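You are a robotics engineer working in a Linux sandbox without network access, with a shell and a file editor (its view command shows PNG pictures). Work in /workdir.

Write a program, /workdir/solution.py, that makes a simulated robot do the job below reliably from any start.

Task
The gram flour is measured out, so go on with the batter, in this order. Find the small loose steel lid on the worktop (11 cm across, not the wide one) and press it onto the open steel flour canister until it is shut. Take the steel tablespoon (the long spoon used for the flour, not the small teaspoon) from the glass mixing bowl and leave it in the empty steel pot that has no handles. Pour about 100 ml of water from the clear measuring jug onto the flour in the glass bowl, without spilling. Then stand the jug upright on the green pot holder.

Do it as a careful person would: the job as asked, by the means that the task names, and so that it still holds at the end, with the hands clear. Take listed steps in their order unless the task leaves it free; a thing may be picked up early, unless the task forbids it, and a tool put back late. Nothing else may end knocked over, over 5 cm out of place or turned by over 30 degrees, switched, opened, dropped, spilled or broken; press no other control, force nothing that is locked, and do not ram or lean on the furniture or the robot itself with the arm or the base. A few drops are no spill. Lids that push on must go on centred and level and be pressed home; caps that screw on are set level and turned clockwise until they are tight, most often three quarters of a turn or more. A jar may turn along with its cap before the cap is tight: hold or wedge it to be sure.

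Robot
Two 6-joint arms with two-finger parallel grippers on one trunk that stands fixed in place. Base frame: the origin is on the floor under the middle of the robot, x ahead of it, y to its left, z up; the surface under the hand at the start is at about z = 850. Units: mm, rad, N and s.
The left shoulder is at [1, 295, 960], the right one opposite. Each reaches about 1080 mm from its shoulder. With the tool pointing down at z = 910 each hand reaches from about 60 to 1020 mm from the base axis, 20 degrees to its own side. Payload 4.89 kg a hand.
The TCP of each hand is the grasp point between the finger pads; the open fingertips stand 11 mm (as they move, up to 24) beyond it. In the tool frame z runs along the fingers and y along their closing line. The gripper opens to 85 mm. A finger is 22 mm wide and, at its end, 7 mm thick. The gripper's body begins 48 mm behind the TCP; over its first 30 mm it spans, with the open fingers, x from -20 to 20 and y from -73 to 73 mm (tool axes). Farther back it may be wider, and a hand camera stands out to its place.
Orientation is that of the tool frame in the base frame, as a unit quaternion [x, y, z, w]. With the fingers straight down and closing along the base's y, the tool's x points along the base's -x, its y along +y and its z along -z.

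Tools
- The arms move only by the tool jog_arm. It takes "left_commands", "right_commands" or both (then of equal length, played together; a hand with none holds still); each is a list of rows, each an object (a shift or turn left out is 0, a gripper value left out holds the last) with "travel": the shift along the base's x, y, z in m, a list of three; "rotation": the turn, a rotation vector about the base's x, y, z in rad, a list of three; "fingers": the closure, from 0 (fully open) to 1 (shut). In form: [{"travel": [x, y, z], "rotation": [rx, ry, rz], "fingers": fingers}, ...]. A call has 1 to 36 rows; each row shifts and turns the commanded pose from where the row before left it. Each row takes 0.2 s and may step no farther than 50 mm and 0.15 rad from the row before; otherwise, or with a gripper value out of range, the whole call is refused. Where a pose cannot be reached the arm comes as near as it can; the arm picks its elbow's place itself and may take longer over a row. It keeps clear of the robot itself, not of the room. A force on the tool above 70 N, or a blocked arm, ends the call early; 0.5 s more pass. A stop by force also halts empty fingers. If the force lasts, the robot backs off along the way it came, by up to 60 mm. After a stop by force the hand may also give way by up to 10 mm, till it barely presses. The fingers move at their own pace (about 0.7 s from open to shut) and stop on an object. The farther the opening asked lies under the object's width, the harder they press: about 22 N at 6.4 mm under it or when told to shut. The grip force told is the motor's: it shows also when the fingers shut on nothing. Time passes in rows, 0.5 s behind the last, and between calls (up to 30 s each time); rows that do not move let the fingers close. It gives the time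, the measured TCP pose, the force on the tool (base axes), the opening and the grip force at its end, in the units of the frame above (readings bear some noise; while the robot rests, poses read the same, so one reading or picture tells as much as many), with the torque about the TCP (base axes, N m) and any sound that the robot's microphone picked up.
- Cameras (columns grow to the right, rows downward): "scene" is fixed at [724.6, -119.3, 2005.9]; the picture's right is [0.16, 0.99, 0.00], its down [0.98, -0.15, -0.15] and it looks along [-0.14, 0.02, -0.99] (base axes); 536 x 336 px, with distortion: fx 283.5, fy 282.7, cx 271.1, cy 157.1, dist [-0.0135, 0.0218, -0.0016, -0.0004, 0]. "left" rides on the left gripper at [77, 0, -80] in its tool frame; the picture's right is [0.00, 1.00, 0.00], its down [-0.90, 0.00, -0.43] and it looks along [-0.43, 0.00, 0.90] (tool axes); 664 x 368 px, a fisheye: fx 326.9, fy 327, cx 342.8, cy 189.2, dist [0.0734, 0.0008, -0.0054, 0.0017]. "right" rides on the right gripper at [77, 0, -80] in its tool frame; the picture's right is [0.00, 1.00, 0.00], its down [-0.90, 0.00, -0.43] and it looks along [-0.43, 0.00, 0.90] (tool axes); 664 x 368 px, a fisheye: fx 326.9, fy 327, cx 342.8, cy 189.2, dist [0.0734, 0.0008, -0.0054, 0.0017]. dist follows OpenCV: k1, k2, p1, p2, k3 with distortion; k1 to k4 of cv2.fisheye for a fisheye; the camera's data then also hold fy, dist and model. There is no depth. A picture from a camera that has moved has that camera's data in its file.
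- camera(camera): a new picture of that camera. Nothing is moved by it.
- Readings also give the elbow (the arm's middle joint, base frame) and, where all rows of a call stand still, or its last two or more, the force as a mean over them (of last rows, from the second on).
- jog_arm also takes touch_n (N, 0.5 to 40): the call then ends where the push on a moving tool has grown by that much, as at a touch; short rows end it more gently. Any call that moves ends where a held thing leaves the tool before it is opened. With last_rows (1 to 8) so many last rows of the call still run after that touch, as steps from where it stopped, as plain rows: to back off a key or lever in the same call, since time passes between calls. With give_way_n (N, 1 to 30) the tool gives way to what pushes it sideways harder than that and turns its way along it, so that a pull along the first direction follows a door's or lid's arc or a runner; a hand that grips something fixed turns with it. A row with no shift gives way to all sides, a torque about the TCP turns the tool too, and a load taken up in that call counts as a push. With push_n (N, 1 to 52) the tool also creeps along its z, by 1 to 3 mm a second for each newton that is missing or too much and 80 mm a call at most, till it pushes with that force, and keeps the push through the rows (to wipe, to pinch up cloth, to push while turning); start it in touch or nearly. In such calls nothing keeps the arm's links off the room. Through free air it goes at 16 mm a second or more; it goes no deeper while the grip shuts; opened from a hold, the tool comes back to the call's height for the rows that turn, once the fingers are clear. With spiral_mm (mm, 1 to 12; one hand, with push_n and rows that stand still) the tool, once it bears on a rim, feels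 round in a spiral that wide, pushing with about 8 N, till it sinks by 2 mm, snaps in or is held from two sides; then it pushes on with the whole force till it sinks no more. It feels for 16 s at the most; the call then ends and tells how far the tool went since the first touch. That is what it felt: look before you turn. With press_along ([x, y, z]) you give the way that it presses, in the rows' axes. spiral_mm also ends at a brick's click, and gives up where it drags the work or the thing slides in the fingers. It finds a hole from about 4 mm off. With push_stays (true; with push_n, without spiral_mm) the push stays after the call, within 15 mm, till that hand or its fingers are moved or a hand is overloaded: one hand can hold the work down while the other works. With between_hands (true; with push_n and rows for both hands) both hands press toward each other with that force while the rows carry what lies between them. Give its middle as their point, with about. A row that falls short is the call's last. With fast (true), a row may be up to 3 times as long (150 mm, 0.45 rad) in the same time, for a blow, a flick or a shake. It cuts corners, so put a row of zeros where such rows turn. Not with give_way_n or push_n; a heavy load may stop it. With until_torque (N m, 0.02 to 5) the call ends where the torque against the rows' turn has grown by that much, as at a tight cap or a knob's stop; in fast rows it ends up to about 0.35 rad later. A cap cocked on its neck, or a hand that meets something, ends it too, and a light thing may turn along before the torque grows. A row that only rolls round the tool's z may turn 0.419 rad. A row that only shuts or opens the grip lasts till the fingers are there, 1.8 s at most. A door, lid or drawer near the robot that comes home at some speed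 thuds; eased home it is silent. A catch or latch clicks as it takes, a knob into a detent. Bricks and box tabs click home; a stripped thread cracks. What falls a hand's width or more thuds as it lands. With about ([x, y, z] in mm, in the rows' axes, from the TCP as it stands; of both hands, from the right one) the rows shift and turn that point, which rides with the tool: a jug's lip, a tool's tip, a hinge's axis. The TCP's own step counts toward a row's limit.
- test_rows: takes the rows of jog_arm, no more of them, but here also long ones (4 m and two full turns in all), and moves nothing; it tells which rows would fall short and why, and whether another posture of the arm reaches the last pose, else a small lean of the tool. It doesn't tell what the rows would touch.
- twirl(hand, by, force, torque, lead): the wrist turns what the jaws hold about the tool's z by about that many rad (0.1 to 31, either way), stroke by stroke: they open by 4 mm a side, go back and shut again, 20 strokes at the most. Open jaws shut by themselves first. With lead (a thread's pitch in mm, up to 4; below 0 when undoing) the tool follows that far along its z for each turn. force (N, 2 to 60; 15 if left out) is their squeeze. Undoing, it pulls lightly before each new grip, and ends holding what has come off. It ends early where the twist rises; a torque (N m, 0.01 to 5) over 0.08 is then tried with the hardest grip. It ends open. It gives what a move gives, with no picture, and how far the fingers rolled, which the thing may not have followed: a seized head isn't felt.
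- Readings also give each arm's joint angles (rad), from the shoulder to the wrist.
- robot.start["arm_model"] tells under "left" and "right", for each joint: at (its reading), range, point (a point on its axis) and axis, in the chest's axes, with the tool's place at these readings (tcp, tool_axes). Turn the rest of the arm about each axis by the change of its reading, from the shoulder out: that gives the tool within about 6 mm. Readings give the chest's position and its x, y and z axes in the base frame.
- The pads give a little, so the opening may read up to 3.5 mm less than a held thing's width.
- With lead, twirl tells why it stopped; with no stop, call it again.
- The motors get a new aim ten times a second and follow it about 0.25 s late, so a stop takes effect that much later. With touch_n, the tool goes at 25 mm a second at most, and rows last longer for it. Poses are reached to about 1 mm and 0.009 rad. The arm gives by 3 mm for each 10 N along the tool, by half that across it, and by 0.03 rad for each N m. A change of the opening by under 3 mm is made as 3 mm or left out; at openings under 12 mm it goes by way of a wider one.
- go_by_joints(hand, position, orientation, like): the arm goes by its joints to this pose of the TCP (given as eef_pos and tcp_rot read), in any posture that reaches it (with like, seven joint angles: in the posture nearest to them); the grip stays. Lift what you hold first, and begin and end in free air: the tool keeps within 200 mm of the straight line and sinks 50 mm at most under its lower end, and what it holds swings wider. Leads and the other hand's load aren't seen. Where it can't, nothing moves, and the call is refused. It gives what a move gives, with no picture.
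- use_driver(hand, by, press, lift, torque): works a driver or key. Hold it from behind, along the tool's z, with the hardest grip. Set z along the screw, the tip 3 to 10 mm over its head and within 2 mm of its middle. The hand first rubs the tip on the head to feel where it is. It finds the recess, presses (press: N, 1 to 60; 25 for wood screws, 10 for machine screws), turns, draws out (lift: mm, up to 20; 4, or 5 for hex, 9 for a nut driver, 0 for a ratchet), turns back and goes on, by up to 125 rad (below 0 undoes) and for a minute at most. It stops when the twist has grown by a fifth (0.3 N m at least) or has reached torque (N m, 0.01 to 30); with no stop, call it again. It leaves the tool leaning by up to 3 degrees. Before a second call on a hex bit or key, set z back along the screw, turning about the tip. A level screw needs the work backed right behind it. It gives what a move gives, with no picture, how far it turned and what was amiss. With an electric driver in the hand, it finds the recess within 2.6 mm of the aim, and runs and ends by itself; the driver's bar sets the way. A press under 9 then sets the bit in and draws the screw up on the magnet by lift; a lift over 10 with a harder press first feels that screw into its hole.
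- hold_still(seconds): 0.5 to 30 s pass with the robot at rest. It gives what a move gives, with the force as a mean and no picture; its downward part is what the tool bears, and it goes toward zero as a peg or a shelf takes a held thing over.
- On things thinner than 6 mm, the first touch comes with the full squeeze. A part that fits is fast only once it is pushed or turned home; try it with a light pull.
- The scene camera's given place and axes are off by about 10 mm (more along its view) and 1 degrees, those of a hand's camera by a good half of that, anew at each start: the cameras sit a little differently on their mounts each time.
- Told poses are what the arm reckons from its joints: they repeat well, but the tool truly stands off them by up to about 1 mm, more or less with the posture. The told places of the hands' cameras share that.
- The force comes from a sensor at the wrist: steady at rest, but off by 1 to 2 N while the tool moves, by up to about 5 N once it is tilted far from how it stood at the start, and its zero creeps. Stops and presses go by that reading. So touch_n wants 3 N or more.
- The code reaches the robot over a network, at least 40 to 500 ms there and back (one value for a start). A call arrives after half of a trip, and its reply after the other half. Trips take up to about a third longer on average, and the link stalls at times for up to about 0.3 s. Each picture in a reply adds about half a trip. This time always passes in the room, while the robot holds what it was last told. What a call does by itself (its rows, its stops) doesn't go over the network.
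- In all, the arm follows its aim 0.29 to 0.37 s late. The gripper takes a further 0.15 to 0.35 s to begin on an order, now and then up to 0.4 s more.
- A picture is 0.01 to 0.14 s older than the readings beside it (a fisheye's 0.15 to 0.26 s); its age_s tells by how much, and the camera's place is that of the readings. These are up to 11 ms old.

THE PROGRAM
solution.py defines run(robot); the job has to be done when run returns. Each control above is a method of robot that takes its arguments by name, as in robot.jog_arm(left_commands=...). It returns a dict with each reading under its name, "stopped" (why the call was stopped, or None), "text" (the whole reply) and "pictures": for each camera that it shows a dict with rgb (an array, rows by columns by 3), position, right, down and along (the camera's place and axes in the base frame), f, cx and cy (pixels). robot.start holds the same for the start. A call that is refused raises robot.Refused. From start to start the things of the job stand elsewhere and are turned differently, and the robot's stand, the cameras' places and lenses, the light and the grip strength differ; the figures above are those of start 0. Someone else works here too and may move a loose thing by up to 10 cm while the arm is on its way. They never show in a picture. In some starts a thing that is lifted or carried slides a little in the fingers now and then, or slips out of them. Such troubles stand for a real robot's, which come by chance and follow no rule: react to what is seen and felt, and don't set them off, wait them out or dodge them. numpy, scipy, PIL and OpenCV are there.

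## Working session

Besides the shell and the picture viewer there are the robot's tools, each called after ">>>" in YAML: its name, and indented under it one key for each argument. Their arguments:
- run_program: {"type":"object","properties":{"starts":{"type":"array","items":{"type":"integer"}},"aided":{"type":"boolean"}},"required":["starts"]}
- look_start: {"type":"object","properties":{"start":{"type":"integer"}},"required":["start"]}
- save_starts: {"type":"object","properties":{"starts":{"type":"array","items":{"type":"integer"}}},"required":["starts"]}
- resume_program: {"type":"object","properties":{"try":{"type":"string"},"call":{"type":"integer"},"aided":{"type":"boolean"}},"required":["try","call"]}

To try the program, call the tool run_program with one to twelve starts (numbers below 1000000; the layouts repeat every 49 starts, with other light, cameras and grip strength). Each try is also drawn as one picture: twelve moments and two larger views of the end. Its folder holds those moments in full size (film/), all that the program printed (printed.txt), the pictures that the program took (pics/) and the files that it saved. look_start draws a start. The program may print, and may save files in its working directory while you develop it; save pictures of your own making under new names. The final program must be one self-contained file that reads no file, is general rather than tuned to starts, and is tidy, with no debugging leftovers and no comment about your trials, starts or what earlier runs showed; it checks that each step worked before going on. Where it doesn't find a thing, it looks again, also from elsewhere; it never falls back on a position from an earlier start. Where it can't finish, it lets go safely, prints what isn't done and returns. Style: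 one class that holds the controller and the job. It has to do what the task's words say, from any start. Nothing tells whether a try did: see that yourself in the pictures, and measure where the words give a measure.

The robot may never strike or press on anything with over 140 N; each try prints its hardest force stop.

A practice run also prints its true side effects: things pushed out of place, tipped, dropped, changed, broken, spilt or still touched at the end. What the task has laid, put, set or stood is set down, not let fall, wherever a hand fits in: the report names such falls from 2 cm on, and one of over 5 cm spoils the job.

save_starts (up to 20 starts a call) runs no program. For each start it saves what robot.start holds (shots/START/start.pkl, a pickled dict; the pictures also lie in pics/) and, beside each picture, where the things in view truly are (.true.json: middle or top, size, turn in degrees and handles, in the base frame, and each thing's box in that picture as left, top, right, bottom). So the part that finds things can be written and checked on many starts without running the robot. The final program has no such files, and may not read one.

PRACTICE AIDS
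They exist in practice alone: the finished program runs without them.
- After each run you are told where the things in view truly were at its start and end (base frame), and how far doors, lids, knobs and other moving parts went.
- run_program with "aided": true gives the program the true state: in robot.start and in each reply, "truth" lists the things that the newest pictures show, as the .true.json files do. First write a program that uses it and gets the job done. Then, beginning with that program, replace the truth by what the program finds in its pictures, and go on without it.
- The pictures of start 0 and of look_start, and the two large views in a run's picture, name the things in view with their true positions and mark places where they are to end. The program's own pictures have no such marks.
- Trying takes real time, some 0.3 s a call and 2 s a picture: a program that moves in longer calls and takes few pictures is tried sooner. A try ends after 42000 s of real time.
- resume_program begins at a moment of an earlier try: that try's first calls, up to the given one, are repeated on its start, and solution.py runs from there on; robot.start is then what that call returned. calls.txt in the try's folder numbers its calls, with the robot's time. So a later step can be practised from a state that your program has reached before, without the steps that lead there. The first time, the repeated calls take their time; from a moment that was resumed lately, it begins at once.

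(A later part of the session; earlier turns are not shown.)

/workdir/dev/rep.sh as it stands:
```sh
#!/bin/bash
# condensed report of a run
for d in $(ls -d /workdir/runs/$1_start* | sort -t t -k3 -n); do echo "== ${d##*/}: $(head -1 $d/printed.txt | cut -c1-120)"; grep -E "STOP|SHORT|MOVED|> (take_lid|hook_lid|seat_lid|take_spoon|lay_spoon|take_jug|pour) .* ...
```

>>> run_program:
  starts: [97,58,70,83,85,76,53,61,65,67,89,92]

```text
start 97: the program ran to its end; ended at 524 s after 301 calls; force stops 0; side effects: none; picture: runs/033_start97/film.png
truly, at the start (base frame, mm): gram flour canister middle [436.0, 104.0, 912.0], turned -144.0 degrees; steel tablespoon middle [868.0, -167.0, 905.0], turned -152.0 degrees; small steel pot middle [392.0, -103.0, 894.0], turned 124.0 degrees; measuring jug middle [744.0, -371.0, 922.0], turned -2.0 degrees; glass mixing bowl middle [902.0, -131.0, 890.0], turned -90.0 degrees; pot holder middle [408.0, -401.0, 856.0], turned -83.0 degrees; ladle middle [600.0, -100.0, 894.0], turned -86.0 degrees; gram flour canister lid middle [440.0, 260.0, 859.0], turned -90.0 degrees; steel kadai pan middle [745.0, -640.0, 1036.0], turned -65.0 degrees; spice box lid middle [645.0, 310.0, 857.0], turned -90.0 degrees; chopped onion bowl middle [700.0, 100.0, 868.0], turned -90.0 degrees; skimmer middle [931.0, -520.0, 1237.0], turned -175.0 degrees; big burner pan support middle [745.0, -640.0, 964.0], turned -90.0 degrees; big burner knob middle [556.0, -640.0, 906.0], turned to 0.0 degrees (shut 0.0, open 170.0); chopped coriander bowl middle [705.0, -90.0, 868.0], turned -90.0 degrees; chopped green chilli bowl middle [695.0, 5.0, 868.0], turned -90.0 degrees
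truly, at the end (base frame, mm): gram flour canister middle [426.0, 107.0, 912.0], turned -143.0 degrees; steel tablespoon middle [370.0, -121.0, 904.0], turned -139.0 degrees; small steel pot middle [392.0, -103.0, 894.0], turned 124.0 degrees; measuring jug middle [350.0, -390.0, 932.0], turned 97.0 degrees; glass mixing bowl middle [902.0, -131.0, 890.0], turned -90.0 degrees; pot holder middle [409.0, -401.0, 856.0], turned -83.0 degrees
truly, parts that move: big burner knob turns from 0 (shut) to 170 (open) degrees: 0 at the start, 0 to 0 on the way, 0 at the end; kitchen scale tare button slides from 0 (shut) to 2 (open) mm: -0 at the start, -0 to -0 on the way, -0 at the end; top brown cabinet drawer slides from 0 (shut) to 575 (open) mm: 0 at the start, 0 to 0 on the way, 0 at the end; pot cupboard drawer slides from 0 (shut) to 575 (open) mm: 0 at the start, 0 to 0 on the way, 0 at the end
Poured about 105 ml.
Stopped: the jug could not be stood on the pot holder. Not done: stand the jug on the pot holder.

start 58: the program ran to its end; ended at 737 s after 371 calls; force stops 0; side effects: none; picture: runs/033_start58/film.png
truly, at the start (base frame, mm): gram flour canister middle [543.0, 161.0, 912.0], turned 148.0 degrees; steel tablespoon middle [968.0, -117.0, 905.0], turned -152.0 degrees; small steel pot middle [498.0, -53.0, 894.0], turned -37.0 degrees; measuring jug middle [855.0, -286.0, 922.0], turned 178.0 degrees; glass mixing bowl middle [1002.0, -81.0, 890.0], turned -90.0 degrees; pot holder middle [505.0, -359.0, 856.0], turned -177.0 degrees; gram flour canister lid middle [540.0, 310.0, 859.0], turned -90.0 degrees; spice box lid middle [745.0, 360.0, 857.0], turned -90.0 degrees; teaspoon middle [550.0, 500.0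, 857.0], turned -90.0 degrees; chopped onion bowl middle [800.0, 150.0, 868.0], turned -90.0 degrees; ladle middle [700.0, -50.0, 894.0], turned -86.0 degrees; chopped green chilli bowl middle [795.0, 55.0, 868.0], turned -90.0 degrees; kitchen scale tare button middle [682.0, 550.0, 869.0], slid to -0.0 (shut 0.0, open 2.0)
truly, at the end (base frame, mm): gram flour canister middle [567.0, 165.0, 912.0], turned 147.0 degrees; steel tablespoon middle [475.0, -71.0, 904.0], turned -139.0 degrees; small steel pot middle [498.0, -53.0, 894.0], turned -37.0 degrees; measuring jug middle [504.0, -332.0, 933.0], turned 84.0 degrees; glass mixing bowl middle [1002.0, -81.0, 890.0], turned -90.0 degrees; pot holder middle [504.0, -360.0, 856.0], turned -177.0 degrees
truly, parts that move: kitchen scale tare button slides from 0 (shut) to 2 (open) mm: -0 at the start, -0 to -0 on the way, -0 at the end; top brown cabinet drawer slides from 0 (shut) to 575 (open) mm: 0 at the start, 0 to 0 on the way, 0 at the end; big burner knob turns from 0 (shut) to 170 (open) degrees: 0 at the start, 0 to 0 on the way, 0 at the end; pot cupboard drawer slides from 0 (shut) to 575 (open) mm: 0 at the start, 0 to 0 on the way, 0 at the end
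Poured about 92 ml.

start 70: the program ran to its end; ended at 409 s after 224 calls; force stops 0; side effects: none; picture: runs/033_start70/film.png
truly, at the start (base frame, mm): gram flour canister middle [433.0, 92.0, 912.0], turned -149.0 degrees; steel tablespoon middle [868.0, -167.0, 905.0], turned -152.0 degrees; small steel pot middle [365.0, -103.0, 894.0], turned -123.0 degrees; measuring jug middle [689.0, -343.0, 922.0], turned -172.0 degrees; glass mixing bowl middle [902.0, -131.0, 890.0], turned -90.0 degrees; pot holder middle [368.0, -389.0, 856.0], turned -179.0 degrees; gram flour canister lid middle [440.0, 260.0, 859.0], turned -90.0 degrees; ladle middle [600.0, -100.0, 894.0], turned -86.0 degrees; chopped onion bowl middle [700.0, 100.0, 868.0], turned -90.0 degrees; chopped green chilli bowl middle [695.0, 5.0, 868.0], turned -90.0 degrees; spice box lid middle [645.0, 310.0, 857.0], turned -90.0 degrees
truly, at the end (base frame, mm): gram flour canister middle [424.0, 95.0, 912.0], turned -151.0 degrees; steel tablespoon middle [348.0, -126.0, 904.0], turned -131.0 degrees; small steel pot middle [365.0, -103.0, 894.0], turned -123.0 degrees; measuring jug middle [370.0, -364.0, 933.0], turned 79.0 degrees; glass mixing bowl middle [902.0, -131.0, 890.0], turned -90.0 degrees; pot holder middle [367.0, -389.0, 856.0], turned -179.0 degrees
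truly, parts that move: kitchen scale tare button slides from 0 (shut) to 2 (open) mm: -0 at the start, -0 to -0 on the way, -0 at the end; big burner knob turns from 0 (shut) to 170 (open) degrees: 0 at the start, 0 to 0 on the way, 0 at the end; pot cupboard drawer slides from 0 (shut) to 575 (open) mm: 0 at the start, 0 to 0 on the way, 0 at the end
Poured about 96 ml.

start 83: the program ran to its end; ended at 455 s after 224 calls; force stops 0; side effects: none; picture: runs/033_start83/film.png
truly, at the start (base frame, mm): gram flour canister middle [406.0, 104.0, 912.0], turned 77.0 degrees; steel tablespoon middle [868.0, -117.0, 905.0], turned -152.0 degrees; small steel pot middle [420.0, -113.0, 894.0], turned 30.0 degrees; measuring jug middle [715.0, -265.0, 922.0], turned -125.0 degrees; glass mixing bowl middle [902.0, -81.0, 890.0], turned -90.0 degrees; pot holder middle [414.0, -378.0, 856.0], turned 168.0 degrees; gram flour canister lid middle [440.0, 310.0, 859.0], turned -90.0 degrees; ladle middle [600.0, -50.0, 894.0], turned -86.0 degrees; chopped onion bowl middle [700.0, 150.0, 868.0], turned -90.0 degrees
truly, at the end (base frame, mm): gram flour canister middle [401.0, 112.0, 912.0], turned 78.0 degrees; steel tablespoon middle [399.0, -133.0, 904.0], turned -140.0 degrees; small steel pot middle [420.0, -113.0, 894.0], turned 31.0 degrees; measuring jug middle [420.0, -353.0, 933.0], turned 77.0 degrees; glass mixing bowl middle [902.0, -81.0, 890.0], turned -90.0 degrees; pot holder middle [413.0, -378.0, 856.0], turned 168.0 degrees
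truly, parts that move: kitchen scale tare button slides from 0 (shut) to 2 (open) mm: -0 at the start, -0 to -0 on the way, -0 at the end; big burner knob turns from 0 (shut) to 170 (open) degrees: 0 at the start, 0 to 0 on the way, 0 at the end; pot cupboard drawer slides from 0 (shut) to 575 (open) mm: 0 at the start, 0 to 0 on the way, 0 at the end
Poured about 102 ml.

start 85: the program ran to its end; ended at 437 s after 224 calls; force stops 0; side effects: none; picture: runs/033_start85/film.png
truly, at the start (base frame, mm): gram flour canister middle [435.0, 208.0, 912.0], turned 36.0 degrees; steel tablespoon middle [968.0, -67.0, 905.0], turned -152.0 degrees; small steel pot middle [469.0, -33.0, 894.0], turned 103.0 degrees; measuring jug middle [834.0, -247.0, 922.0], turned -179.0 degrees; glass mixing bowl middle [1002.0, -31.0, 890.0], turned -90.0 degrees; pot holder middle [564.0, -300.0, 856.0], turned 121.0 degrees; gram flour canister lid middle [540.0, 360.0, 859.0], turned -90.0 degrees; teaspoon middle [550.0, 550.0, 857.0], turned -90.0 degrees; spice box lid middle [745.0, 410.0, 857.0], turned -90.0 degrees; chopped onion bowl middle [800.0, 200.0, 868.0], turned -90.0 degrees; chopped green chilli bowl middle [795.0, 105.0, 868.0], turned -90.0 degrees
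truly, at the end (base frame, mm): gram flour canister middle [433.0, 216.0, 912.0], turned 39.0 degrees; steel tablespoon middle [446.0, -55.0, 905.0], turned -140.0 degrees; small steel pot middle [469.0, -33.0, 894.0], turned 103.0 degrees; measuring jug middle [574.0, -280.0, 933.0], turned 85.0 degrees; glass mixing bowl middle [1002.0, -31.0, 890.0], turned -90.0 degrees; pot holder middle [564.0, -299.0, 856.0], turned 121.0 degrees; gram flour canister lid middle [433.0, 216.0, 970.0], turned -91.0 degrees
truly, parts that move: kitchen scale tare button slides from 0 (shut) to 2 (open) mm: -0 at the start, -0 to -0 on the way, -0 at the end; top brown cabinet drawer slides from 0 (shut) to 575 (open) mm: 0 at the start, 0 to 0 on the way, 0 at the end; big burner knob turns from 0 (shut) to 170 (open) degrees: 0 at the start, 0 to 0 on the way, 0 at the end; pot cupboard drawer slides from 0 (shut) to 575 (open) mm: 0 at the start, 0 to 0 on the way, 0 at the end
Poured about 101 ml.

start 76: the program ran to its end; ended at 384 s after 222 calls; force stops 0; side effects: none; picture: runs/033_start76/film.png
truly, at the start (base frame, mm): gram flour canister middle [455.0, 70.0, 912.0], turned 5.0 degrees; steel tablespoon middle [868.0, -167.0, 905.0], turned -152.0 degrees; small steel pot middle [385.0, -116.0, 894.0], turned -54.0 degrees; measuring jug middle [907.0, -347.0, 922.0], turned 87.0 degrees; glass mixing bowl middle [902.0, -131.0, 890.0], turned -90.0 degrees; pot holder middle [413.0, -407.0, 856.0], turned -104.0 degrees; ladle middle [600.0, -100.0, 894.0], turned -86.0 degrees; gram flour canister lid middle [440.0, 260.0, 859.0], turned -90.0 degrees
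truly, at the end (base frame, mm): gram flour canister middle [448.0, 76.0, 912.0], turned 0.0 degrees; steel tablespoon middle [364.0, -135.0, 904.0], turned -140.0 degrees; small steel pot middle [385.0, -116.0, 894.0], turned -54.0 degrees; measuring jug middle [404.0, -389.0, 933.0], turned 76.0 degrees; glass mixing bowl middle [902.0, -131.0, 890.0], turned -90.0 degrees; pot holder middle [413.0, -407.0, 856.0], turned -104.0 degrees
truly, parts that move: kitchen scale tare button slides from 0 (shut) to 2 (open) mm: -0 at the start, -0 to -0 on the way, -0 at the end; big burner knob turns from 0 (shut) to 170 (open) degrees: 0 at the start, 0 to 0 on the way, 0 at the end; pot cupboard drawer slides from 0 (shut) to 575 (open) mm: 0 at the start, 0 to 0 on the way, 0 at the end
Poured about 98 ml.

start 53: the program ran to its end; ended at 402 s after 224 calls; force stops 0; side effects: none; picture: runs/033_start53/film.png
truly, at the start (base frame, mm): gram flour canister middle [398.0, 152.0, 912.0], turned -25.0 degrees; steel tablespoon middle [918.0, -117.0, 905.0], turned -152.0 degrees; small steel pot middle [401.0, -96.0, 894.0], turned 10.0 degrees; measuring jug middle [914.0, -294.0, 922.0], turned 161.0 degrees; glass mixing bowl middle [952.0, -81.0, 890.0], turned -90.0 degrees; pot holder middle [470.0, -343.0, 856.0], turned 78.0 degrees; gram flour canister lid middle [490.0, 310.0, 859.0], turned -90.0 degrees; chopped onion bowl middle [750.0, 150.0, 868.0], turned -90.0 degrees; ladle middle [650.0, -50.0, 894.0], turned -86.0 degrees; chopped green chilli bowl middle [745.0, 55.0, 868.0], turned -90.0 degrees; spice box lid middle [695.0, 360.0, 857.0], turned -90.0 degrees; teaspoon middle [500.0, 500.0, 857.0], turned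 -90.0 degrees; chopped coriander bowl middle [755.0, -40.0, 868.0], turned -90.0 degrees
truly, at the end (base frame, mm): gram flour canister middle [393.0, 161.0, 912.0], turned -23.0 degrees; steel tablespoon middle [380.0, -115.0, 904.0], turned -140.0 degrees; small steel pot middle [401.0, -96.0, 894.0], turned 10.0 degrees; measuring jug middle [479.0, -332.0, 933.0], turned 94.0 degrees; glass mixing bowl middle [952.0, -81.0, 890.0], turned -90.0 degrees; pot holder middle [470.0, -342.0, 856.0], turned 78.0 degrees; gram flour canister lid middle [393.0, 161.0, 970.0], turned -89.0 degrees
truly, parts that move: kitchen scale tare button slides from 0 (shut) to 2 (open) mm: -0 at the start, -0 to -0 on the way, -0 at the end; top brown cabinet drawer slides from 0 (shut) to 575 (open) mm: 0 at the start, 0 to 0 on the way, 0 at the end; big burner knob turns from 0 (shut) to 170 (open) degrees: 0 at the start, 0 to 0 on the way, 0 at the end; pot cupboard drawer slides from 0 (shut) to 575 (open) mm: 0 at the start, 0 to 0 on the way, 0 at the end
Poured about 111 ml.

start 61: the program ran to its end; ended at 309 s after 180 calls; force stops 0; side effects: none; picture: runs/033_start61/film.png
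truly, at the start (base frame, mm): gram flour canister middle [340.0, 124.0, 912.0], turned -35.0 degrees; steel tablespoon middle [868.0, -117.0, 905.0], turned -152.0 degrees; small steel pot middle [430.0, -60.0, 894.0], turned -90.0 degrees; measuring jug middle [716.0, -306.0, 922.0], turned -15.0 degrees; glass mixing bowl middle [902.0, -81.0, 890.0], turned -90.0 degrees; pot holder middle [367.0, -268.0, 856.0], turned -11.0 degrees; gram flour canister lid middle [440.0, 310.0, 859.0], turned -90.0 degrees; ladle middle [600.0, -50.0, 894.0], turned -86.0 degrees; chopped onion bowl middle [700.0, 150.0, 868.0], turned -90.0 degrees; chopped green chilli bowl middle [695.0, 55.0, 868.0], turned -90.0 degrees; spice box lid middle [645.0, 360.0, 857.0], turned -90.0 degrees
truly, at the end (base frame, mm): gram flour canister middle [337.0, 132.0, 912.0], turned -33.0 degrees; steel tablespoon middle [406.0, -75.0, 904.0], turned -150.0 degrees; small steel pot middle [430.0, -60.0, 894.0], turned -90.0 degrees; measuring jug middle [716.0, -306.0, 922.0], turned -15.0 degrees; glass mixing bowl middle [902.0, -81.0, 890.0], turned -90.0 degrees; pot holder middle [367.0, -268.0, 856.0], turned -11.0 degrees
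truly, parts that move: kitchen scale tare button slides from 0 (shut) to 2 (open) mm: -0 at the start, -0 to -0 on the way, -0 at the end; top brown cabinet drawer slides from 0 (shut) to 575 (open) mm: 0 at the start, 0 to 0 on the way, 0 at the end; second brown cabinet drawer slides from 0 (shut) to 575 (open) mm: 0 at the start, 0 to 0 on the way, 0 at the end; big burner knob turns from 0 (shut) to 170 (open) degrees: 0 at the start, 0 to 0 on the way, 0 at the end; pot cupboard drawer slides from 0 (shut) to 575 (open) mm: 0 at the start, 0 to 0 on the way, 0 at the end
Stopped: the jug was not seen clearly. Not done: pour 100 ml of water onto the flour; stand the jug on the pot holder.

start 65: the program ran to its end; ended at 429 s after 222 calls; force stops 0; side effects: none; picture: runs/033_start65/film.png
truly, at the start (base frame, mm): gram flour canister middle [447.0, 164.0, 912.0], turned -121.0 degrees; steel tablespoon middle [968.0, -117.0, 905.0], turned -152.0 degrees; small steel pot middle [450.0, -87.0, 894.0], turned -165.0 degrees; measuring jug middle [815.0, -265.0, 922.0], turned -125.0 degrees; glass mixing bowl middle [1002.0, -81.0, 890.0], turned -90.0 degrees; pot holder middle [481.0, -292.0, 856.0], turned -90.0 degrees
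truly, at the end (base frame, mm): gram flour canister middle [441.0, 173.0, 912.0], turned -120.0 degrees; steel tablespoon middle [427.0, -106.0, 904.0], turned -153.0 degrees; small steel pot middle [450.0, -87.0, 894.0], turned -165.0 degrees; measuring jug middle [472.0, -277.0, 933.0], turned 86.0 degrees; glass mixing bowl middle [1003.0, -81.0, 890.0], turned -90.0 degrees; pot holder middle [481.0, -292.0, 856.0], turned -90.0 degrees; gram flour canister lid middle [441.0, 173.0, 970.0], turned -90.0 degrees
truly, parts that move: kitchen scale tare button slides from 0 (shut) to 2 (open) mm: -0 at the start, -0 to -0 on the way, -0 at the end; top brown cabinet drawer slides from 0 (shut) to 575 (open) mm: 0 at the start, 0 to 0 on the way, 0 at the end; pot cupboard drawer slides from 0 (shut) to 575 (open) mm: 0 at the start, 0 to 0 on the way, 0 at the end; big burner knob turns from 0 (shut) to 170 (open) degrees: 0 at the start, 0 to 0 on the way, 0 at the end
Poured about 128 ml.

start 67: the program ran to its end; ended at 450 s after 223 calls; force stops 0; side effects: none; picture: runs/033_start67/film.png
truly, at the start (base frame, mm): gram flour canister middle [443.0, 166.0, 912.0], turned 15.0 degrees; steel tablespoon middle [868.0, -67.0, 905.0], turned -152.0 degrees; small steel pot middle [416.0, -35.0, 894.0], turned 51.0 degrees; measuring jug middle [715.0, -215.0, 922.0], turned -125.0 degrees; glass mixing bowl middle [902.0, -31.0, 890.0], turned -90.0 degrees; pot holder middle [450.0, -310.0, 856.0], turned 179.0 degrees; ladle middle [600.0, 0.0, 894.0], turned -86.0 degrees
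truly, at the end (base frame, mm): gram flour canister middle [438.0, 173.0, 912.0], turned 18.0 degrees; steel tablespoon middle [398.0, -57.0, 904.0], turned -130.0 degrees; small steel pot middle [416.0, -35.0, 894.0], turned 51.0 degrees; measuring jug middle [452.0, -285.0, 933.0], turned 79.0 degrees; glass mixing bowl middle [902.0, -31.0, 890.0], turned -90.0 degrees; pot holder middle [449.0, -310.0, 856.0], turned 179.0 degrees; gram flour canister lid middle [438.0, 173.0, 970.0], turned -90.0 degrees
truly, parts that move: kitchen scale tare button slides from 0 (shut) to 2 (open) mm: -0 at the start, -0 to -0 on the way, -0 at the end; big burner knob turns from 0 (shut) to 170 (open) degrees: 0 at the start, 0 to 0 on the way, 0 at the end; pot cupboard drawer slides from 0 (shut) to 575 (open) mm: 0 at the start, 0 to 0 on the way, 0 at the end
Poured about 101 ml.

start 89: the program ran to its end; ended at 404 s after 221 calls; force stops 0; side effects: none; picture: runs/033_start89/film.png
truly, at the start (base frame, mm): gram flour canister middle [563.0, 69.0, 912.0], turned -10.0 degrees; steel tablespoon middle [968.0, -167.0, 905.0], turned -152.0 degrees; small steel pot middle [451.0, -122.0, 894.0], turned 19.0 degrees; measuring jug middle [819.0, -356.0, 922.0], turned 164.0 degrees; glass mixing bowl middle [1002.0, -131.0, 890.0], turned -90.0 degrees; pot holder middle [536.0, -422.0, 856.0], turned 164.0 degrees; gram flour canister lid middle [540.0, 260.0, 859.0], turned -90.0 degrees; ladle middle [700.0, -100.0, 894.0], turned -86.0 degrees
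truly, at the end (base frame, mm): gram flour canister middle [555.0, 76.0, 912.0], turned -9.0 degrees; steel tablespoon middle [430.0, -142.0, 904.0], turned -146.0 degrees; small steel pot middle [451.0, -122.0, 894.0], turned 19.0 degrees; measuring jug middle [541.0, -399.0, 933.0], turned 84.0 degrees; glass mixing bowl middle [1002.0, -131.0, 890.0], turned -90.0 degrees; pot holder middle [535.0, -422.0, 856.0], turned 164.0 degrees
truly, parts that move: kitchen scale tare button slides from 0 (shut) to 2 (open) mm: -0 at the start, -0 to -0 on the way, -0 at the end; big burner knob turns from 0 (shut) to 170 (open) degrees: 0 at the start, 0 to 0 on the way, 0 at the end; pot cupboard drawer slides from 0 (shut) to 575 (open) mm: 0 at the start, 0 to 0 on the way, 0 at the end
Poured about 111 ml.

start 92: the program ran to its end; ended at 190 s after 98 calls; force stops 0; side effects: none; picture: runs/033_start92/film.png
truly, at the start (base frame, mm): gram flour canister middle [467.0, 153.0, 912.0], turned -23.0 degrees; steel tablespoon middle [868.0, -117.0, 905.0], turned -152.0 degrees; small steel pot middle [383.0, -43.0, 894.0], turned 89.0 degrees; measuring jug middle [729.0, -293.0, 922.0], turned 3.0 degrees; glass mixing bowl middle [902.0, -81.0, 890.0], turned -90.0 degrees; pot holder middle [404.0, -375.0, 856.0], turned -121.0 degrees; ladle middle [600.0, -50.0, 894.0], turned -86.0 degrees; gram flour canister lid middle [440.0, 310.0, 859.0], turned -90.0 degrees; big burner knob middle [556.0, -590.0, 906.0], turned to 0.0 degrees (shut 0.0, open 170.0); steel kadai pan middle [745.0, -590.0, 1036.0], turned -65.0 degrees; chopped coriander bowl middle [705.0, -40.0, 868.0], turned -90.0 degrees
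truly, at the end (base frame, mm): gram flour canister middle [475.0, 154.0, 912.0], turned -23.0 degrees; steel tablespoon middle [868.0, -117.0, 905.0], turned -152.0 degrees; small steel pot middle [383.0, -43.0, 894.0], turned 89.0 degrees; measuring jug middle [729.0, -293.0, 922.0], turned 3.0 degrees; glass mixing bowl middle [902.0, -81.0, 890.0], turned -90.0 degrees; pot holder middle [404.0, -375.0, 856.0], turned -121.0 degrees; gram flour canister lid middle [475.0, 154.0, 970.0], turned -91.0 degrees
truly, parts that move: big burner knob turns from 0 (shut) to 170 (open) degrees: 0 at the start, 0 to 0 on the way, 0 at the end; kitchen scale tare button slides from 0 (shut) to 2 (open) mm: -0 at the start, -0 to -0 on the way, -0 at the end; top brown cabinet drawer slides from 0 (shut) to 575 (open) mm: 0 at the start, 0 to 0 on the way, 0 at the end
Stopped: the lid did not go home. Not done: press the lid onto the canister; leave the tablespoon in the pot; pour 100 ml of water onto the flour; stand the jug on the pot holder.
```

```bash
cd /workdir/dev; ./rep.sh 033 14; echo; tail -12 ../runs/033_start92/notes.txt | cut -c1-200
```

```text
== 033_start53: Poured about 111 ml.
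   ml: 443 440 332 | tilt 60.86T | jugs 2
== 033_start58: Poured about 92 ml.
  139 > hook_lid #24  = False   
  145 > seat_lid #26  = False   
  190   spot #34 (lid) = None   
  190 > take_lid #34  = False   
  219   spot #40 (lid) = None   
  219 > take_lid #40  = False   
  311 > hook_lid #52  = False   
  318   spot #54 (canister) = None   
  318 > seat_lid #54  = False   
   ml: 466 464 375 | tilt 59.77T | jugs 2
== 033_start61: Stopped: the jug was not seen clearly. Not done: pour 100 ml of water onto the flour; stand the jug on the pot holder.
  176   spot #29 (pot) = None   
  257   spot #45 (jug) = None   
   ml: | tilt | jugs 0
== 033_start65: Poured about 128 ml.
   ml: 387 388 258 | tilt 63.43T | jugs 2
== 033_start67: Poured about 101 ml.
   ml: 370 369 269 | tilt 64.21T | jugs 2
== 033_start70: Poured about 96 ml.
   ml: 458 461 362 | tilt 60.16T | jugs 2
== 033_start76: Poured about 98 ml.
   ml: 457 457 359 | tilt 60.19T | jugs 2
== 033_start83: Poured about 102 ml.
   ml: 356 353 254 | tilt 64.86T | jugs 2
== 033_start85: Poured about 101 ml.
   ml: 470 470 368 | tilt 59.63T | jugs 2
== 033_start89: Poured about 111 ml.
   ml: 394 392 282 | tilt 63.11T | jugs 2
== 033_start92: Stopped: the lid did not go home. Not done: press the lid onto the canister; leave the tablespoon in the pot; pour 100 m
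   ml: | tilt | jugs 0
== 033_start97: Poured about 105 ml.
  444 SHORT right 61 stand_jug/locate_jug/look/travel [ 255.1 -426.3 1112.3]
  446 SHORT right 101 stand_jug/locate_jug/look/travel [ 290.1 -326.7 1112.3]
  446   water_in_jug #74  = None   
  449 SHORT right 64 stand_jug/shift_jug/take_jug/travel [ 288.3 -381.4 1101.5]
  450 SHORT right 112 stand_jug/shift_jug/take_jug/settle [ 292.9 -383.  1046.7]
  451 SHORT right 112 stand_jug/shift_jug/take_jug/settle [ 292.9 -383.  1046.7]
  452 SHORT right 185 stand_jug/shift_jug/take_jug [ 299.3 -385.3  972. ]
  453 > take_jug #75  = False  w37.2 
  469 SHORT right 60 stand_jug/locate_jug/look/travel [ 255.4 -426.9 1112.3]
  471 SHORT right 100 stand_jug/locate_jug/look/travel [ 290.7 -327.5 1112.3]
  473 SHORT right 65 stand_jug/shift_jug/take_jug/travel [ 287.9 -381.4 1101.5]
  474 SHORT right 113 stand_jug/shift_jug/take_jug/settle [ 292.6 -383.  1046.7]
  476 SHORT right 112 stand_jug/shift_jug/take_jug/settle [ 292.6 -383.  1046.7]
  477 SHORT right 185 stand_jug/shift_jug/take_jug [ 298.9 -385.2  972. ]
   ml: 409 405 305 0 270 276 275 | tilt 62.39T | jugs 5

  111   fit_lid #24  = ([ 467.   151.9 1077.7] [-0.6  0.3  0. ])   
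  133 TEXT seat_lid/hook_lid/carry_lid ['heard: snap']
  136 > hook_lid #24  = True   
  136   fit_lid #26  = ([470.7 153.8 962. ] [-0.1  0.2  0. ])   
  141 > seat_lid #26  = True   
  150 touch press_lid  z 1003.3 1316.8 w85.0
  157 SHORT left 21 press_lid [ 471.2  153.5 1037.6]
  160 touch press_lid  z 1003.2 1317.0 w85.0
  167 SHORT left 22 press_lid [ 470.4  154.1 1037.6]
  170 touch press_lid  z 1003.3 1317.1 w85.0
  178 SHORT left 21 press_lid [ 471.1  154.  1037.5]
  180 touch press_lid  z 1003.1 1317.1 w85.0
```

```bash
cd /workdir/runs; for d in 033_start* 030_start*; do echo $d $(grep -E "press_lid" $d/notes.txt | grep -E "touch|TEXT" | sed -e 's/.*press_lid.* z \([0-9.]*\) .*/\1/' -e 's/.*TEXT.*\[\(.*\)\]/\1/' | cut -c1-60); done
```

```text
033_start53 1003.8 'heard: snap' 1002.8
033_start58 1003.6 'heard: snap' 1002.4
033_start61 1003.6 'heard: snap' 1002.7
033_start65 1004.0 'heard: snap' 1002.6
033_start67 1004.6 'heard: snap' 1003.3
033_start70 1003.9 'heard: snap' 1002.7
033_start76 1004.4 'heard: snap' 1003.0
033_start83 1003.8 'heard: snap' 1002.7
033_start85 1003.8 'heard: snap' 1002.8
033_start89 1004.0 'heard: snap' 1002.6
033_start92 1003.3 1003.2 1003.3 1003.1
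033_start97 1003.9 'heard: snap' 1002.7
030_start11 1003.9 'heard: snap' 1002.7
030_start20 1003.9 'heard: snap' 1002.7
030_start22 1003.9 'heard: snap' 1002.9
030_start30 1003.4 'heard: snap' 1002.2
030_start32 1003.7 'heard: snap' 1002.7
030_start36 1004.1 'heard: snap' 1003.0
030_start37 1004.4 'heard: snap' 1003.1
030_start44 1004.0 'heard: snap' 1002.8
030_start45 1003.9 'heard: snap' 1002.7
030_start46 1004.8 'heard: snap' 1003.4
030_start48 1004.4 'heard: snap' 1002.8
030_start9 1003.7 'heard: snap' 1002.7
```

```bash
cd /workdir/runs; sed -n '/take_lid/,/press_lid #/p' 033_start58/notes.txt | cut -c1-150 | head -70; sed -n 8,75p 033_start58/lid.txt | cut -c1-150
```

```text
  104 > take_lid #22  = True   
  104 side -165
  112   fit_lid #24  = ([ 540.1  162.3 1077.2] [-0.   1.7  0. ])   
  139 > hook_lid #24  = False   
  145   fit_lid #26  = ([ 552.1  163.3 1078.6] [-1.1 -1.   0. ])   
  145 > seat_lid #26  = False   
  145   fit_lid #28  = ([ 552.   163.4 1078.6] [-1. -1.  0.])   
  173   spot #29 (canister) = [549.9 163.2 850. ]   
  175   spot #30 (canister) = [550.  163.2 850. ]   
  178   spot #31 (lid) = [538.8 309.6 850. ]   
  180   spot #32 (lid) = [539.  309.8 850. ]   
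  180 test every row is in reach
  190   spot #34 (lid) = None   
  190 > take_lid #34  = False   
  190 side -162
  202   spot #35 (canister) = [549.7 163.2 850. ]   
  205   spot #36 (canister) = [550.  163.4 850. ]   
  207   spot #37 (lid) = [539.  309.7 850. ]   
  209   spot #38 (lid) = [538.9 309.8 850. ]   
  209 test every row is in reach
  219   spot #40 (lid) = None   
  219 > take_lid #40  = False   
  219 side -162
  232   spot #41 (canister) = [549.9 163.1 850. ]   
  234   spot #42 (canister) = [550.  163.2 850. ]   
  237   spot #43 (lid) = [538.8 309.9 850. ]   
  239   spot #44 (lid) = [539.  309.8 850. ]   
  239 test every row is in reach
  248   spot #46 (lid) = [540.7 310.3 850. ]   
  257   fit_lid #48  = ([540.5 310.2 851.9] [-0.5 -0.7  0. ])   
  276   fit_lid #50  = ([538.1 310.7 860.3] [-0.8  1.1  0. ])   
  276 > take_lid #50  = True   
  276 side -162
  284   fit_lid #52  = ([ 549.2  164.9 1077.7] [0. 2. 0.])   
  311 > hook_lid #52  = False   
  318   fit_lid #54  = ([ 561.   164.8 1077.2] [ 0.6 -0.6  0. ])   
  318   spot #54 (canister) = None   
  318 > seat_lid #54  = False   
  318   fit_lid #56  = ([ 561.4  164.7 1077.5] [ 0.2 -0.5  0. ])   
  346   spot #57 (canister) = [554.3 163.5 850. ]   
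  348   spot #58 (canister) = [554.1 163.3 850. ]   
  351   spot #59 (lid) = [539.2 309.4 850. ]   
  353   spot #60 (lid) = [539.3 309.6 850. ]   
  353 test every row is in reach
  362   spot #62 (lid) = [541.  309.8 850. ]   
  371   fit_lid #64  = ([541.1 310.2 851.8] [ 0.2 -0.9  0. ])   
  393   fit_lid #66  = ([538.7 309.8 859.9] [-0.3 -0.1  0. ])   
  393 > take_lid #66  = True   
  393 side -162
  401   fit_lid #68  = ([ 553.8  164.9 1077.2] [-0.   1.7  0. ])   
  426 > hook_lid #68  = True   
  426   fit_lid #70  = ([564.7 164.9 963.5] [-0.2  0.8  0. ])   
  431 > seat_lid #70  = True   
  440 touch press_lid  z 1003.6 1316.4 w85.2
  442 TEXT press_lid ['heard: snap']
  448 SHORT left 21 press_lid [ 564.8  165.  1037.1]
  450 touch press_lid  z 1002.4 1316.5 w85.2
  461 > press_lid #70  = None   
  102 squeeze_l z858 t0.0 L [-46.6  -0.9  16.1] R [47.8 -0.7 13.8] F [-14.   -3.9  -0.9] [14.6  3.  -0.3] w 86.0 86.0 g 0.5 0.3 
  104 true_up_l z858 t0.0 L [-47.8  -0.1  15.7] R [47.   0.1 15.2] F [-14.9  -4.2  -1.2] [15.8  3.2 -0.5] w 86.0 86.0 g 0.7 0.9 
  108 carry_lid z858 t0.0 L [-47.7  -0.2 152.4] R [ 46.7   0.3 153.1] F [-16.   -2.9  -1.7] [16.1  2.3  0.4] w 86.0 86.0 g 0.6 0.5 
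  112 carry_lid z995 t0.0 L [-11.5 145.3  95. ] R [ 82.9 146.1  96.5] F [-16.8  -3.4  -1.8] [17.5  2.1  0.6] w 86.4 86.0 g 0.4 1.0 
  115 carry_lid z1075 t0.0 L [-41.8   0.8 -66.4] R [ 52.7   1.4 -65.2] F [-16.3  -2.6  -1.5] [17.1  1.8  1.4] w 86.4 86.4 g 0.2 0.9 
  117 carry_lid z993 t0.0 L [-44.5  -0.1  16.6] R [48.5  0.4  1.8] F [-15.9  -1.8   1.4] [15.9  2.2 -0.9] w 86.4 86.4 g 1.0 0.6 
  119 true_up_l z986 t8.0 L [-45.6  -0.3  22.3] R [47.3  0.   8.1] F [-17.4  -2.3   2.9] [17.3  2.5 -2. ] w 86.4 86.4 g 0.8 0.9 
  121 carry_lid z986 t8.0 L [-46.   -0.3  12.6] R [47.4  0.2 -1.3] F [-16.7  -2.8   1.2] [16.8  2.2 -1.4] w 86.4 86.4 g 0.9 0.6 
  125 carry_lid z977 t8.0 L [-55.1  -0.1  21.7] R [38.5  0.2  8.4] F [-15.   -3.8   0.8] [17.   3.3 -1.6] w 86.4 86.4 g 0.1 1.1 
  132 hook_lid  z977 t8.0 L [-57.5   0.2   9.7] R [36.8  0.1 10.6] F [-11.2  -4.4   8.5] [17.5  4.3  7. ] w 86.0 86.4 g 0.7 0.9 
  134 carry_lid z968 t0.0 L [-49.5   0.3  18. ] R [45.1  0.3 19.9] F [-11.5  -4.2   5.7] [15.1  3.9  3.2] w 86.0 86.0 g 0.6 0.8 
  137 carry_lid z970 t-2.0 L [-47.4   0.3  15.6] R [47.4  0.3 16.1] F [-12.8  -5.6   6.8] [17.4  5.2  5.8] w 86.0 86.4 g 1.2 1.3 
  139 carry_lid z968 t0.0 L [-49.3   0.1  15.7] R [44.7  0.5 22.9] F [-13.3  -5.5  -1.5] [15.1  4.6  0.8] w 86.0 86.0 g 0.7 1.4 
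  143 carry_lid z972 t-3.0 L [-49.5   0.4  30.9] R [44.9  0.9 38.3] F [-14.1  -5.1  -2.6] [15.9  4.5  1.5] w 86.0 86.0 g 0.1 0.7 
  145 carry_lid z992 t-3.0 L [-48.9   0.6  96.2] R [45.7  0.7 99.1] F [-14.5  -3.5  -1.2] [15.5  3.5  1.1] w 86.0 86.0 g 0.2 0.7 
  149 carry_lid z1075 t0.0 L [-48.9   0.6  13.3] R [45.7  0.7 16.2] F [-14.3  -3.3  -1.2] [15.2  3.3  0.9] w 86.0 86.0 g 0.2 0.9 
  152 carry_lid z1075 t0.0 L [ -74.6 -144.8  -62.6] R [  19.8 -145.3  -59.7] F [-13.3  -4.6  -1.8] [14.3  5.2  2. ] w 86.0 86.0 g 0.2 0.7 
  157 carry_lid z1000 t0.0 L [ -49.3    1.2 -134.8] R [  45.1    1.1 -133.6] F [-13.4  -5.4  -1. ] [13.8  4.2  1.6] w 86.0 86.0 g 0.1 0.8 
  265 take_lid  z850 t0.0 L [-48.    0.1  15.2] R [49.6  1.2 14.1] F [ 1.1 -1.  -1.3] [0.5 0.5 1. ] w 85.2 85.2 g 0.1 0.0 
  266 squeeze_l z850 t0.0 L [-47.2   0.3  15.4] R [48.5  0.8 14.3] F [-1.3 -1.  -1.3] [2.7 0.3 0.7] w 85.7 85.7 g 0.4 0.2 
  268 squeeze_l z850 t0.0 L [-47.1   0.   15.5] R [48.   0.4 14.3] F [-5.5 -1.9 -0.7] [6.3 1.2 1.4] w 85.7 85.7 g 0.1 0.2 
  270 carry_lid z850 t0.0 L [-46.9   0.1  22.8] R [48.1  0.5 21.4] F [-4.2 -1.4 -1.3] [5.5 0.1 0.1] w 85.7 85.7 g 0.0 1.0 
  271 squeeze_l z858 t0.0 L [-47.   -0.1  15.4] R [47.8  0.1 13.5] F [-8.1 -3.6 -0.8] [ 9.1  2.1 -0.2] w 86.0 86.0 g 0.1 0.3 
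  273 squeeze_l z858 t0.0 L [-47.   -0.1  15.5] R [47.5  0.3 13.5] F [-10.8  -3.4  -0.8] [11.8  1.8 -0.1] w 86.0 86.0 g 0.2 1.1 
  274 squeeze_l z858 t0.0 L [-46.9  -0.2  16. ] R [47.2  0.1 12.6] F [-13.8  -3.4  -0.4] [15.2  2.2 -0.4] w 86.0 86.0 g 0.5 0.8 
  276 true_up_l z858 t0.0 L [-47.4  -0.3  15.5] R [46.7  0.1 15.7] F [-13.5  -3.8  -0.9] [14.3  1.9  0.1] w 86.4 86.4 g 0.5 0.5 
  280 carry_lid z858 t0.0 L [-47.3  -0.2 152. ] R [ 46.6  -0.  153.3] F [-14.3  -2.7  -1.6] [16.7  2.5  0.2] w 86.4 86.4 g 0.1 0.4 
  284 carry_lid z995 t0.0 L [-12.3 142.5  95.1] R [ 81.4 142.6  96.9] F [-15.2  -3.2  -1.6] [16.7  2.  -0.3] w 86.4 86.4 g 0.5 1.6 
  287 carry_lid z1075 t0.0 L [-41.4   1.6 -67.2] R [ 52.6   2.  -64.8] F [-16.3  -2.   -1.1] [16.5  1.9  1.3] w 86.4 86.4 g 0.5 1.5 
  290 carry_lid z992 t0.0 L [-45.2  -0.2  16.6] R [47.6  0.4  2.6] F [-14.2  -1.4   2.1] [15.3  1.4 -2. ] w 86.4 86.4 g 0.4 0.6 
  291 true_up_l z986 t8.0 L [-44.9  -0.6  22.4] R [47.7 -0.1  8.4] F [-13.7  -2.8   2.3] [15.1  2.5 -1.6] w 86.4 86.4 g 1.0 0.9 
  294 carry_lid z986 t8.0 L [-45.2  -0.4  11.7] R [47.7  0.1 -1.9] F [-14.3  -0.8   2. ] [14.8  1.1 -2. ] w 86.4 86.4 g 0.5 0.9 
  297 carry_lid z976 t8.0 L [-54.5  -0.1  21.8] R [38.2  0.2  8. ] F [-13.8  -2.6   1.6] [16.1  1.5 -1.8] w 86.4 86.4 g 0.8 1.0 
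  304 hook_lid  z976 t8.0 L [-56.7   0.6   9.8] R [37.6  0.6  9.9] F [-10.5  -5.    8. ] [17.5  4.4  7.9] w 86.4 86.4 g 1.0 0.8 
  307 carry_lid z967 t0.0 L [-48.2   1.   17.9] R [45.6  1.1 19.4] F [-9.9 -3.9  7.5] [15.2  2.8  2.1] w 86.4 86.4 g 0.2 1.2 
  309 carry_lid z970 t-2.0 L [-46.5   0.9  15.5] R [47.5  0.7 15.7] F [-9.9 -4.7  6.6] [15.9  4.   4.6] w 86.4 86.4 g 0.7 0.8 
  311 carry_lid z967 t0.0 L [-48.8   1.4  17.5] R [44.8  1.6 20. ] F [-10.9  -4.1   3. ] [12.   2.7 -3.7] w 86.4 86.4 g 0.8 0.7 
  315 carry_lid z972 t-3.0 L [-48.9   1.   30.4] R [44.8  1.2 36.7] F [-13.5  -3.1  -3.6] [14.6  2.4 -0.7] w 86.4 86.4 g 0.1 1.0 
  318 carry_lid z992 t-3.0 L [-48.6   0.8  95.9] R [45.4  1.1 97.8] F [-11.6  -4.5  -1.8] [13.3  3.9 -1.8] w 86.4 86.4 g 0.8 0.7 
  321 carry_lid z1075 t0.0 L [-48.6   0.8  13. ] R [45.3  0.8 15.3] F [-11.4  -4.3  -0.5] [13.3  4.1 -0.2] w 86.4 86.4 g 0.8 1.2 
  325 carry_lid z1075 t0.0 L [ -73.1 -144.3  -62. ] R [  20.6 -144.2  -60.2] F [-10.9  -4.   -0.9] [12.7  4.   1. ] w 86.4 86.4 g 0.0 1.2 
  330 carry_lid z1000 t0.0 L [ -49.1    0.9 -134.8] R [  44.9    1.  -134. ] F [-10.9  -5.5  -1. ] [12.7  4.4  0.8] w 86.4 86.4 g 0.5 1.0 
  378 take_lid  z850 t0.0 L [-48.   -0.   15.3] R [49.6  0.1 14.9] F [ 0.9 -0.8 -0.5] [0.4 0.8 0.7] w 85.2 85.2 g 0.1 0.0 
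  380 squeeze_l z850 t0.0 L [-46.7   0.2  15.2] R [49.  -0.2 14.9] F [-1.3 -0.4 -1.1] [2.  0.6 0.7] w 85.7 85.7 g 0.3 0.1 
  381 squeeze_l z850 t0.0 L [-46.6  -0.3  15.4] R [48.6 -0.4 14.8] F [-3.6  0.6 -1. ] [ 4.3 -0.4  0.4] w 85.7 85.7 g 0.4 0.3 
  383 squeeze_l z850 t0.0 L [-46.6  -0.1  15.2] R [48.4 -0.4 14.7] F [-6.2 -0.4 -0.2] [7.  0.4 1.2] w 85.7 85.7 g 0.6 0.6 
  385 carry_lid z850 t0.0 L [-46.4   0.4  23.5] R [48.5 -0.  22.4] F [-4.1 -1.  -0.8] [ 5.2  0.5 -0.5] w 86.0 86.0 g 0.6 0.6 
  386 squeeze_l z858 t0.0 L [-46.7  -0.4  15.4] R [47.8 -0.6 14.3] F [-9.  -0.6 -1.1] [10.   1.1 -0.4] w 86.0 86.0 g 0.1 0.7 
  388 squeeze_l z858 t0.0 L [-46.3  -0.3  16.4] R [47.6 -0.8 14.3] F [-12.4  -2.   -0.9] [13.5  2.3 -0.4] w 86.0 86.0 g 0.2 1.1 
  389 squeeze_l z858 t0.0 L [-46.3  -0.3  16.5] R [47.6 -0.8 14.3] F [-12.2  -2.6  -1. ] [13.8  2.3 -0.8] w 86.0 86.0 g 0.0 0.9 
  391 squeeze_l z858 t0.0 L [-46.3  -0.8  16.4] R [47.6 -0.9 14. ] F [-15.4   0.1  -1.3] [16.6  0.9 -0.5] w 86.0 86.0 g 0.3 0.5 
  393 true_up_l z858 t0.0 L [-48.1   0.3  16.1] R [45.7 -0.2 15.2] F [-14.9  -1.8  -0.7] [16.8  1.2 -0.7] w 86.4 86.4 g 0.7 0.6 
  397 carry_lid z858 t0.0 L [-47.7   0.3 152.4] R [ 46.1  -0.4 152.6] F [-17.9  -1.9  -0.6] [19.   1.8 -0.9] w 86.4 86.4 g 0.1 1.0 
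  401 carry_lid z995 t0.0 L [-17.8 142.8  95.3] R [ 75.8 142.6  96.7] F [-16.8  -1.5  -1.9] [18.1  0.5  0.6] w 86.4 86.4 g 0.8 0.1 
  404 carry_lid z1075 t0.0 L [-41.9   1.6 -66.7] R [ 51.6   1.4 -65. ] F [-16.5  -0.2  -1.1] [18.1  0.2  0.8] w 86.4 86.4 g 0.7 0.8 
  407 carry_lid z993 t0.0 L [-45.4   0.2  15.8] R [47.1  0.1  2.1] F [-16.6  -1.5   1.3] [16.7  2.1 -1. ] w 86.4 86.4 g 0.4 1.2 
  408 true_up_l z986 t8.0 L [-45.4   0.2  22.6] R [47.1  0.1  8.7] F [-16.4  -1.6   1.6] [16.5  1.9 -1. ] w 86.4 86.4 g 0.5 0.5 
  411 carry_lid z986 t8.0 L [-45.7   0.3  13.1] R [46.8  0.3 -1.6] F [-14.2  -1.    1.3] [16.2  1.6 -1.5] w 86.4 86.4 g 0.1 1.0 
  414 carry_lid z977 t8.0 L [-54.1   0.3  22.8] R [37.6  0.4  8.2] F [-15.1   0.1   2. ] [17.4  0.2 -1.5] w 86.4 86.4 g 0.6 1.1 
  421 hook_lid  z977 t8.0 L [-57.3   1.    6.5] R [36.2  0.7  5.8] F [-13.3  -1.6  -0.9] [14.9  1.3  0.3] w 86.4 86.4 g 0.7 0.9 
  423 carry_lid z968 t0.0 L [-47.2   1.1  15.4] R [46.2  1.  14.8] F [-14.2  -1.3  -0.5] [15.   1.  -0.1] w 86.4 86.4 g 0.6 1.3 
  426 carry_lid z968 t0.0 L [-48.9   0.9   9.6] R [44.7  0.7  9. ] F [-14.4  -1.1   5.6] [16.   1.5  4.9] w 86.4 86.4 g 0.6 0.7 
```

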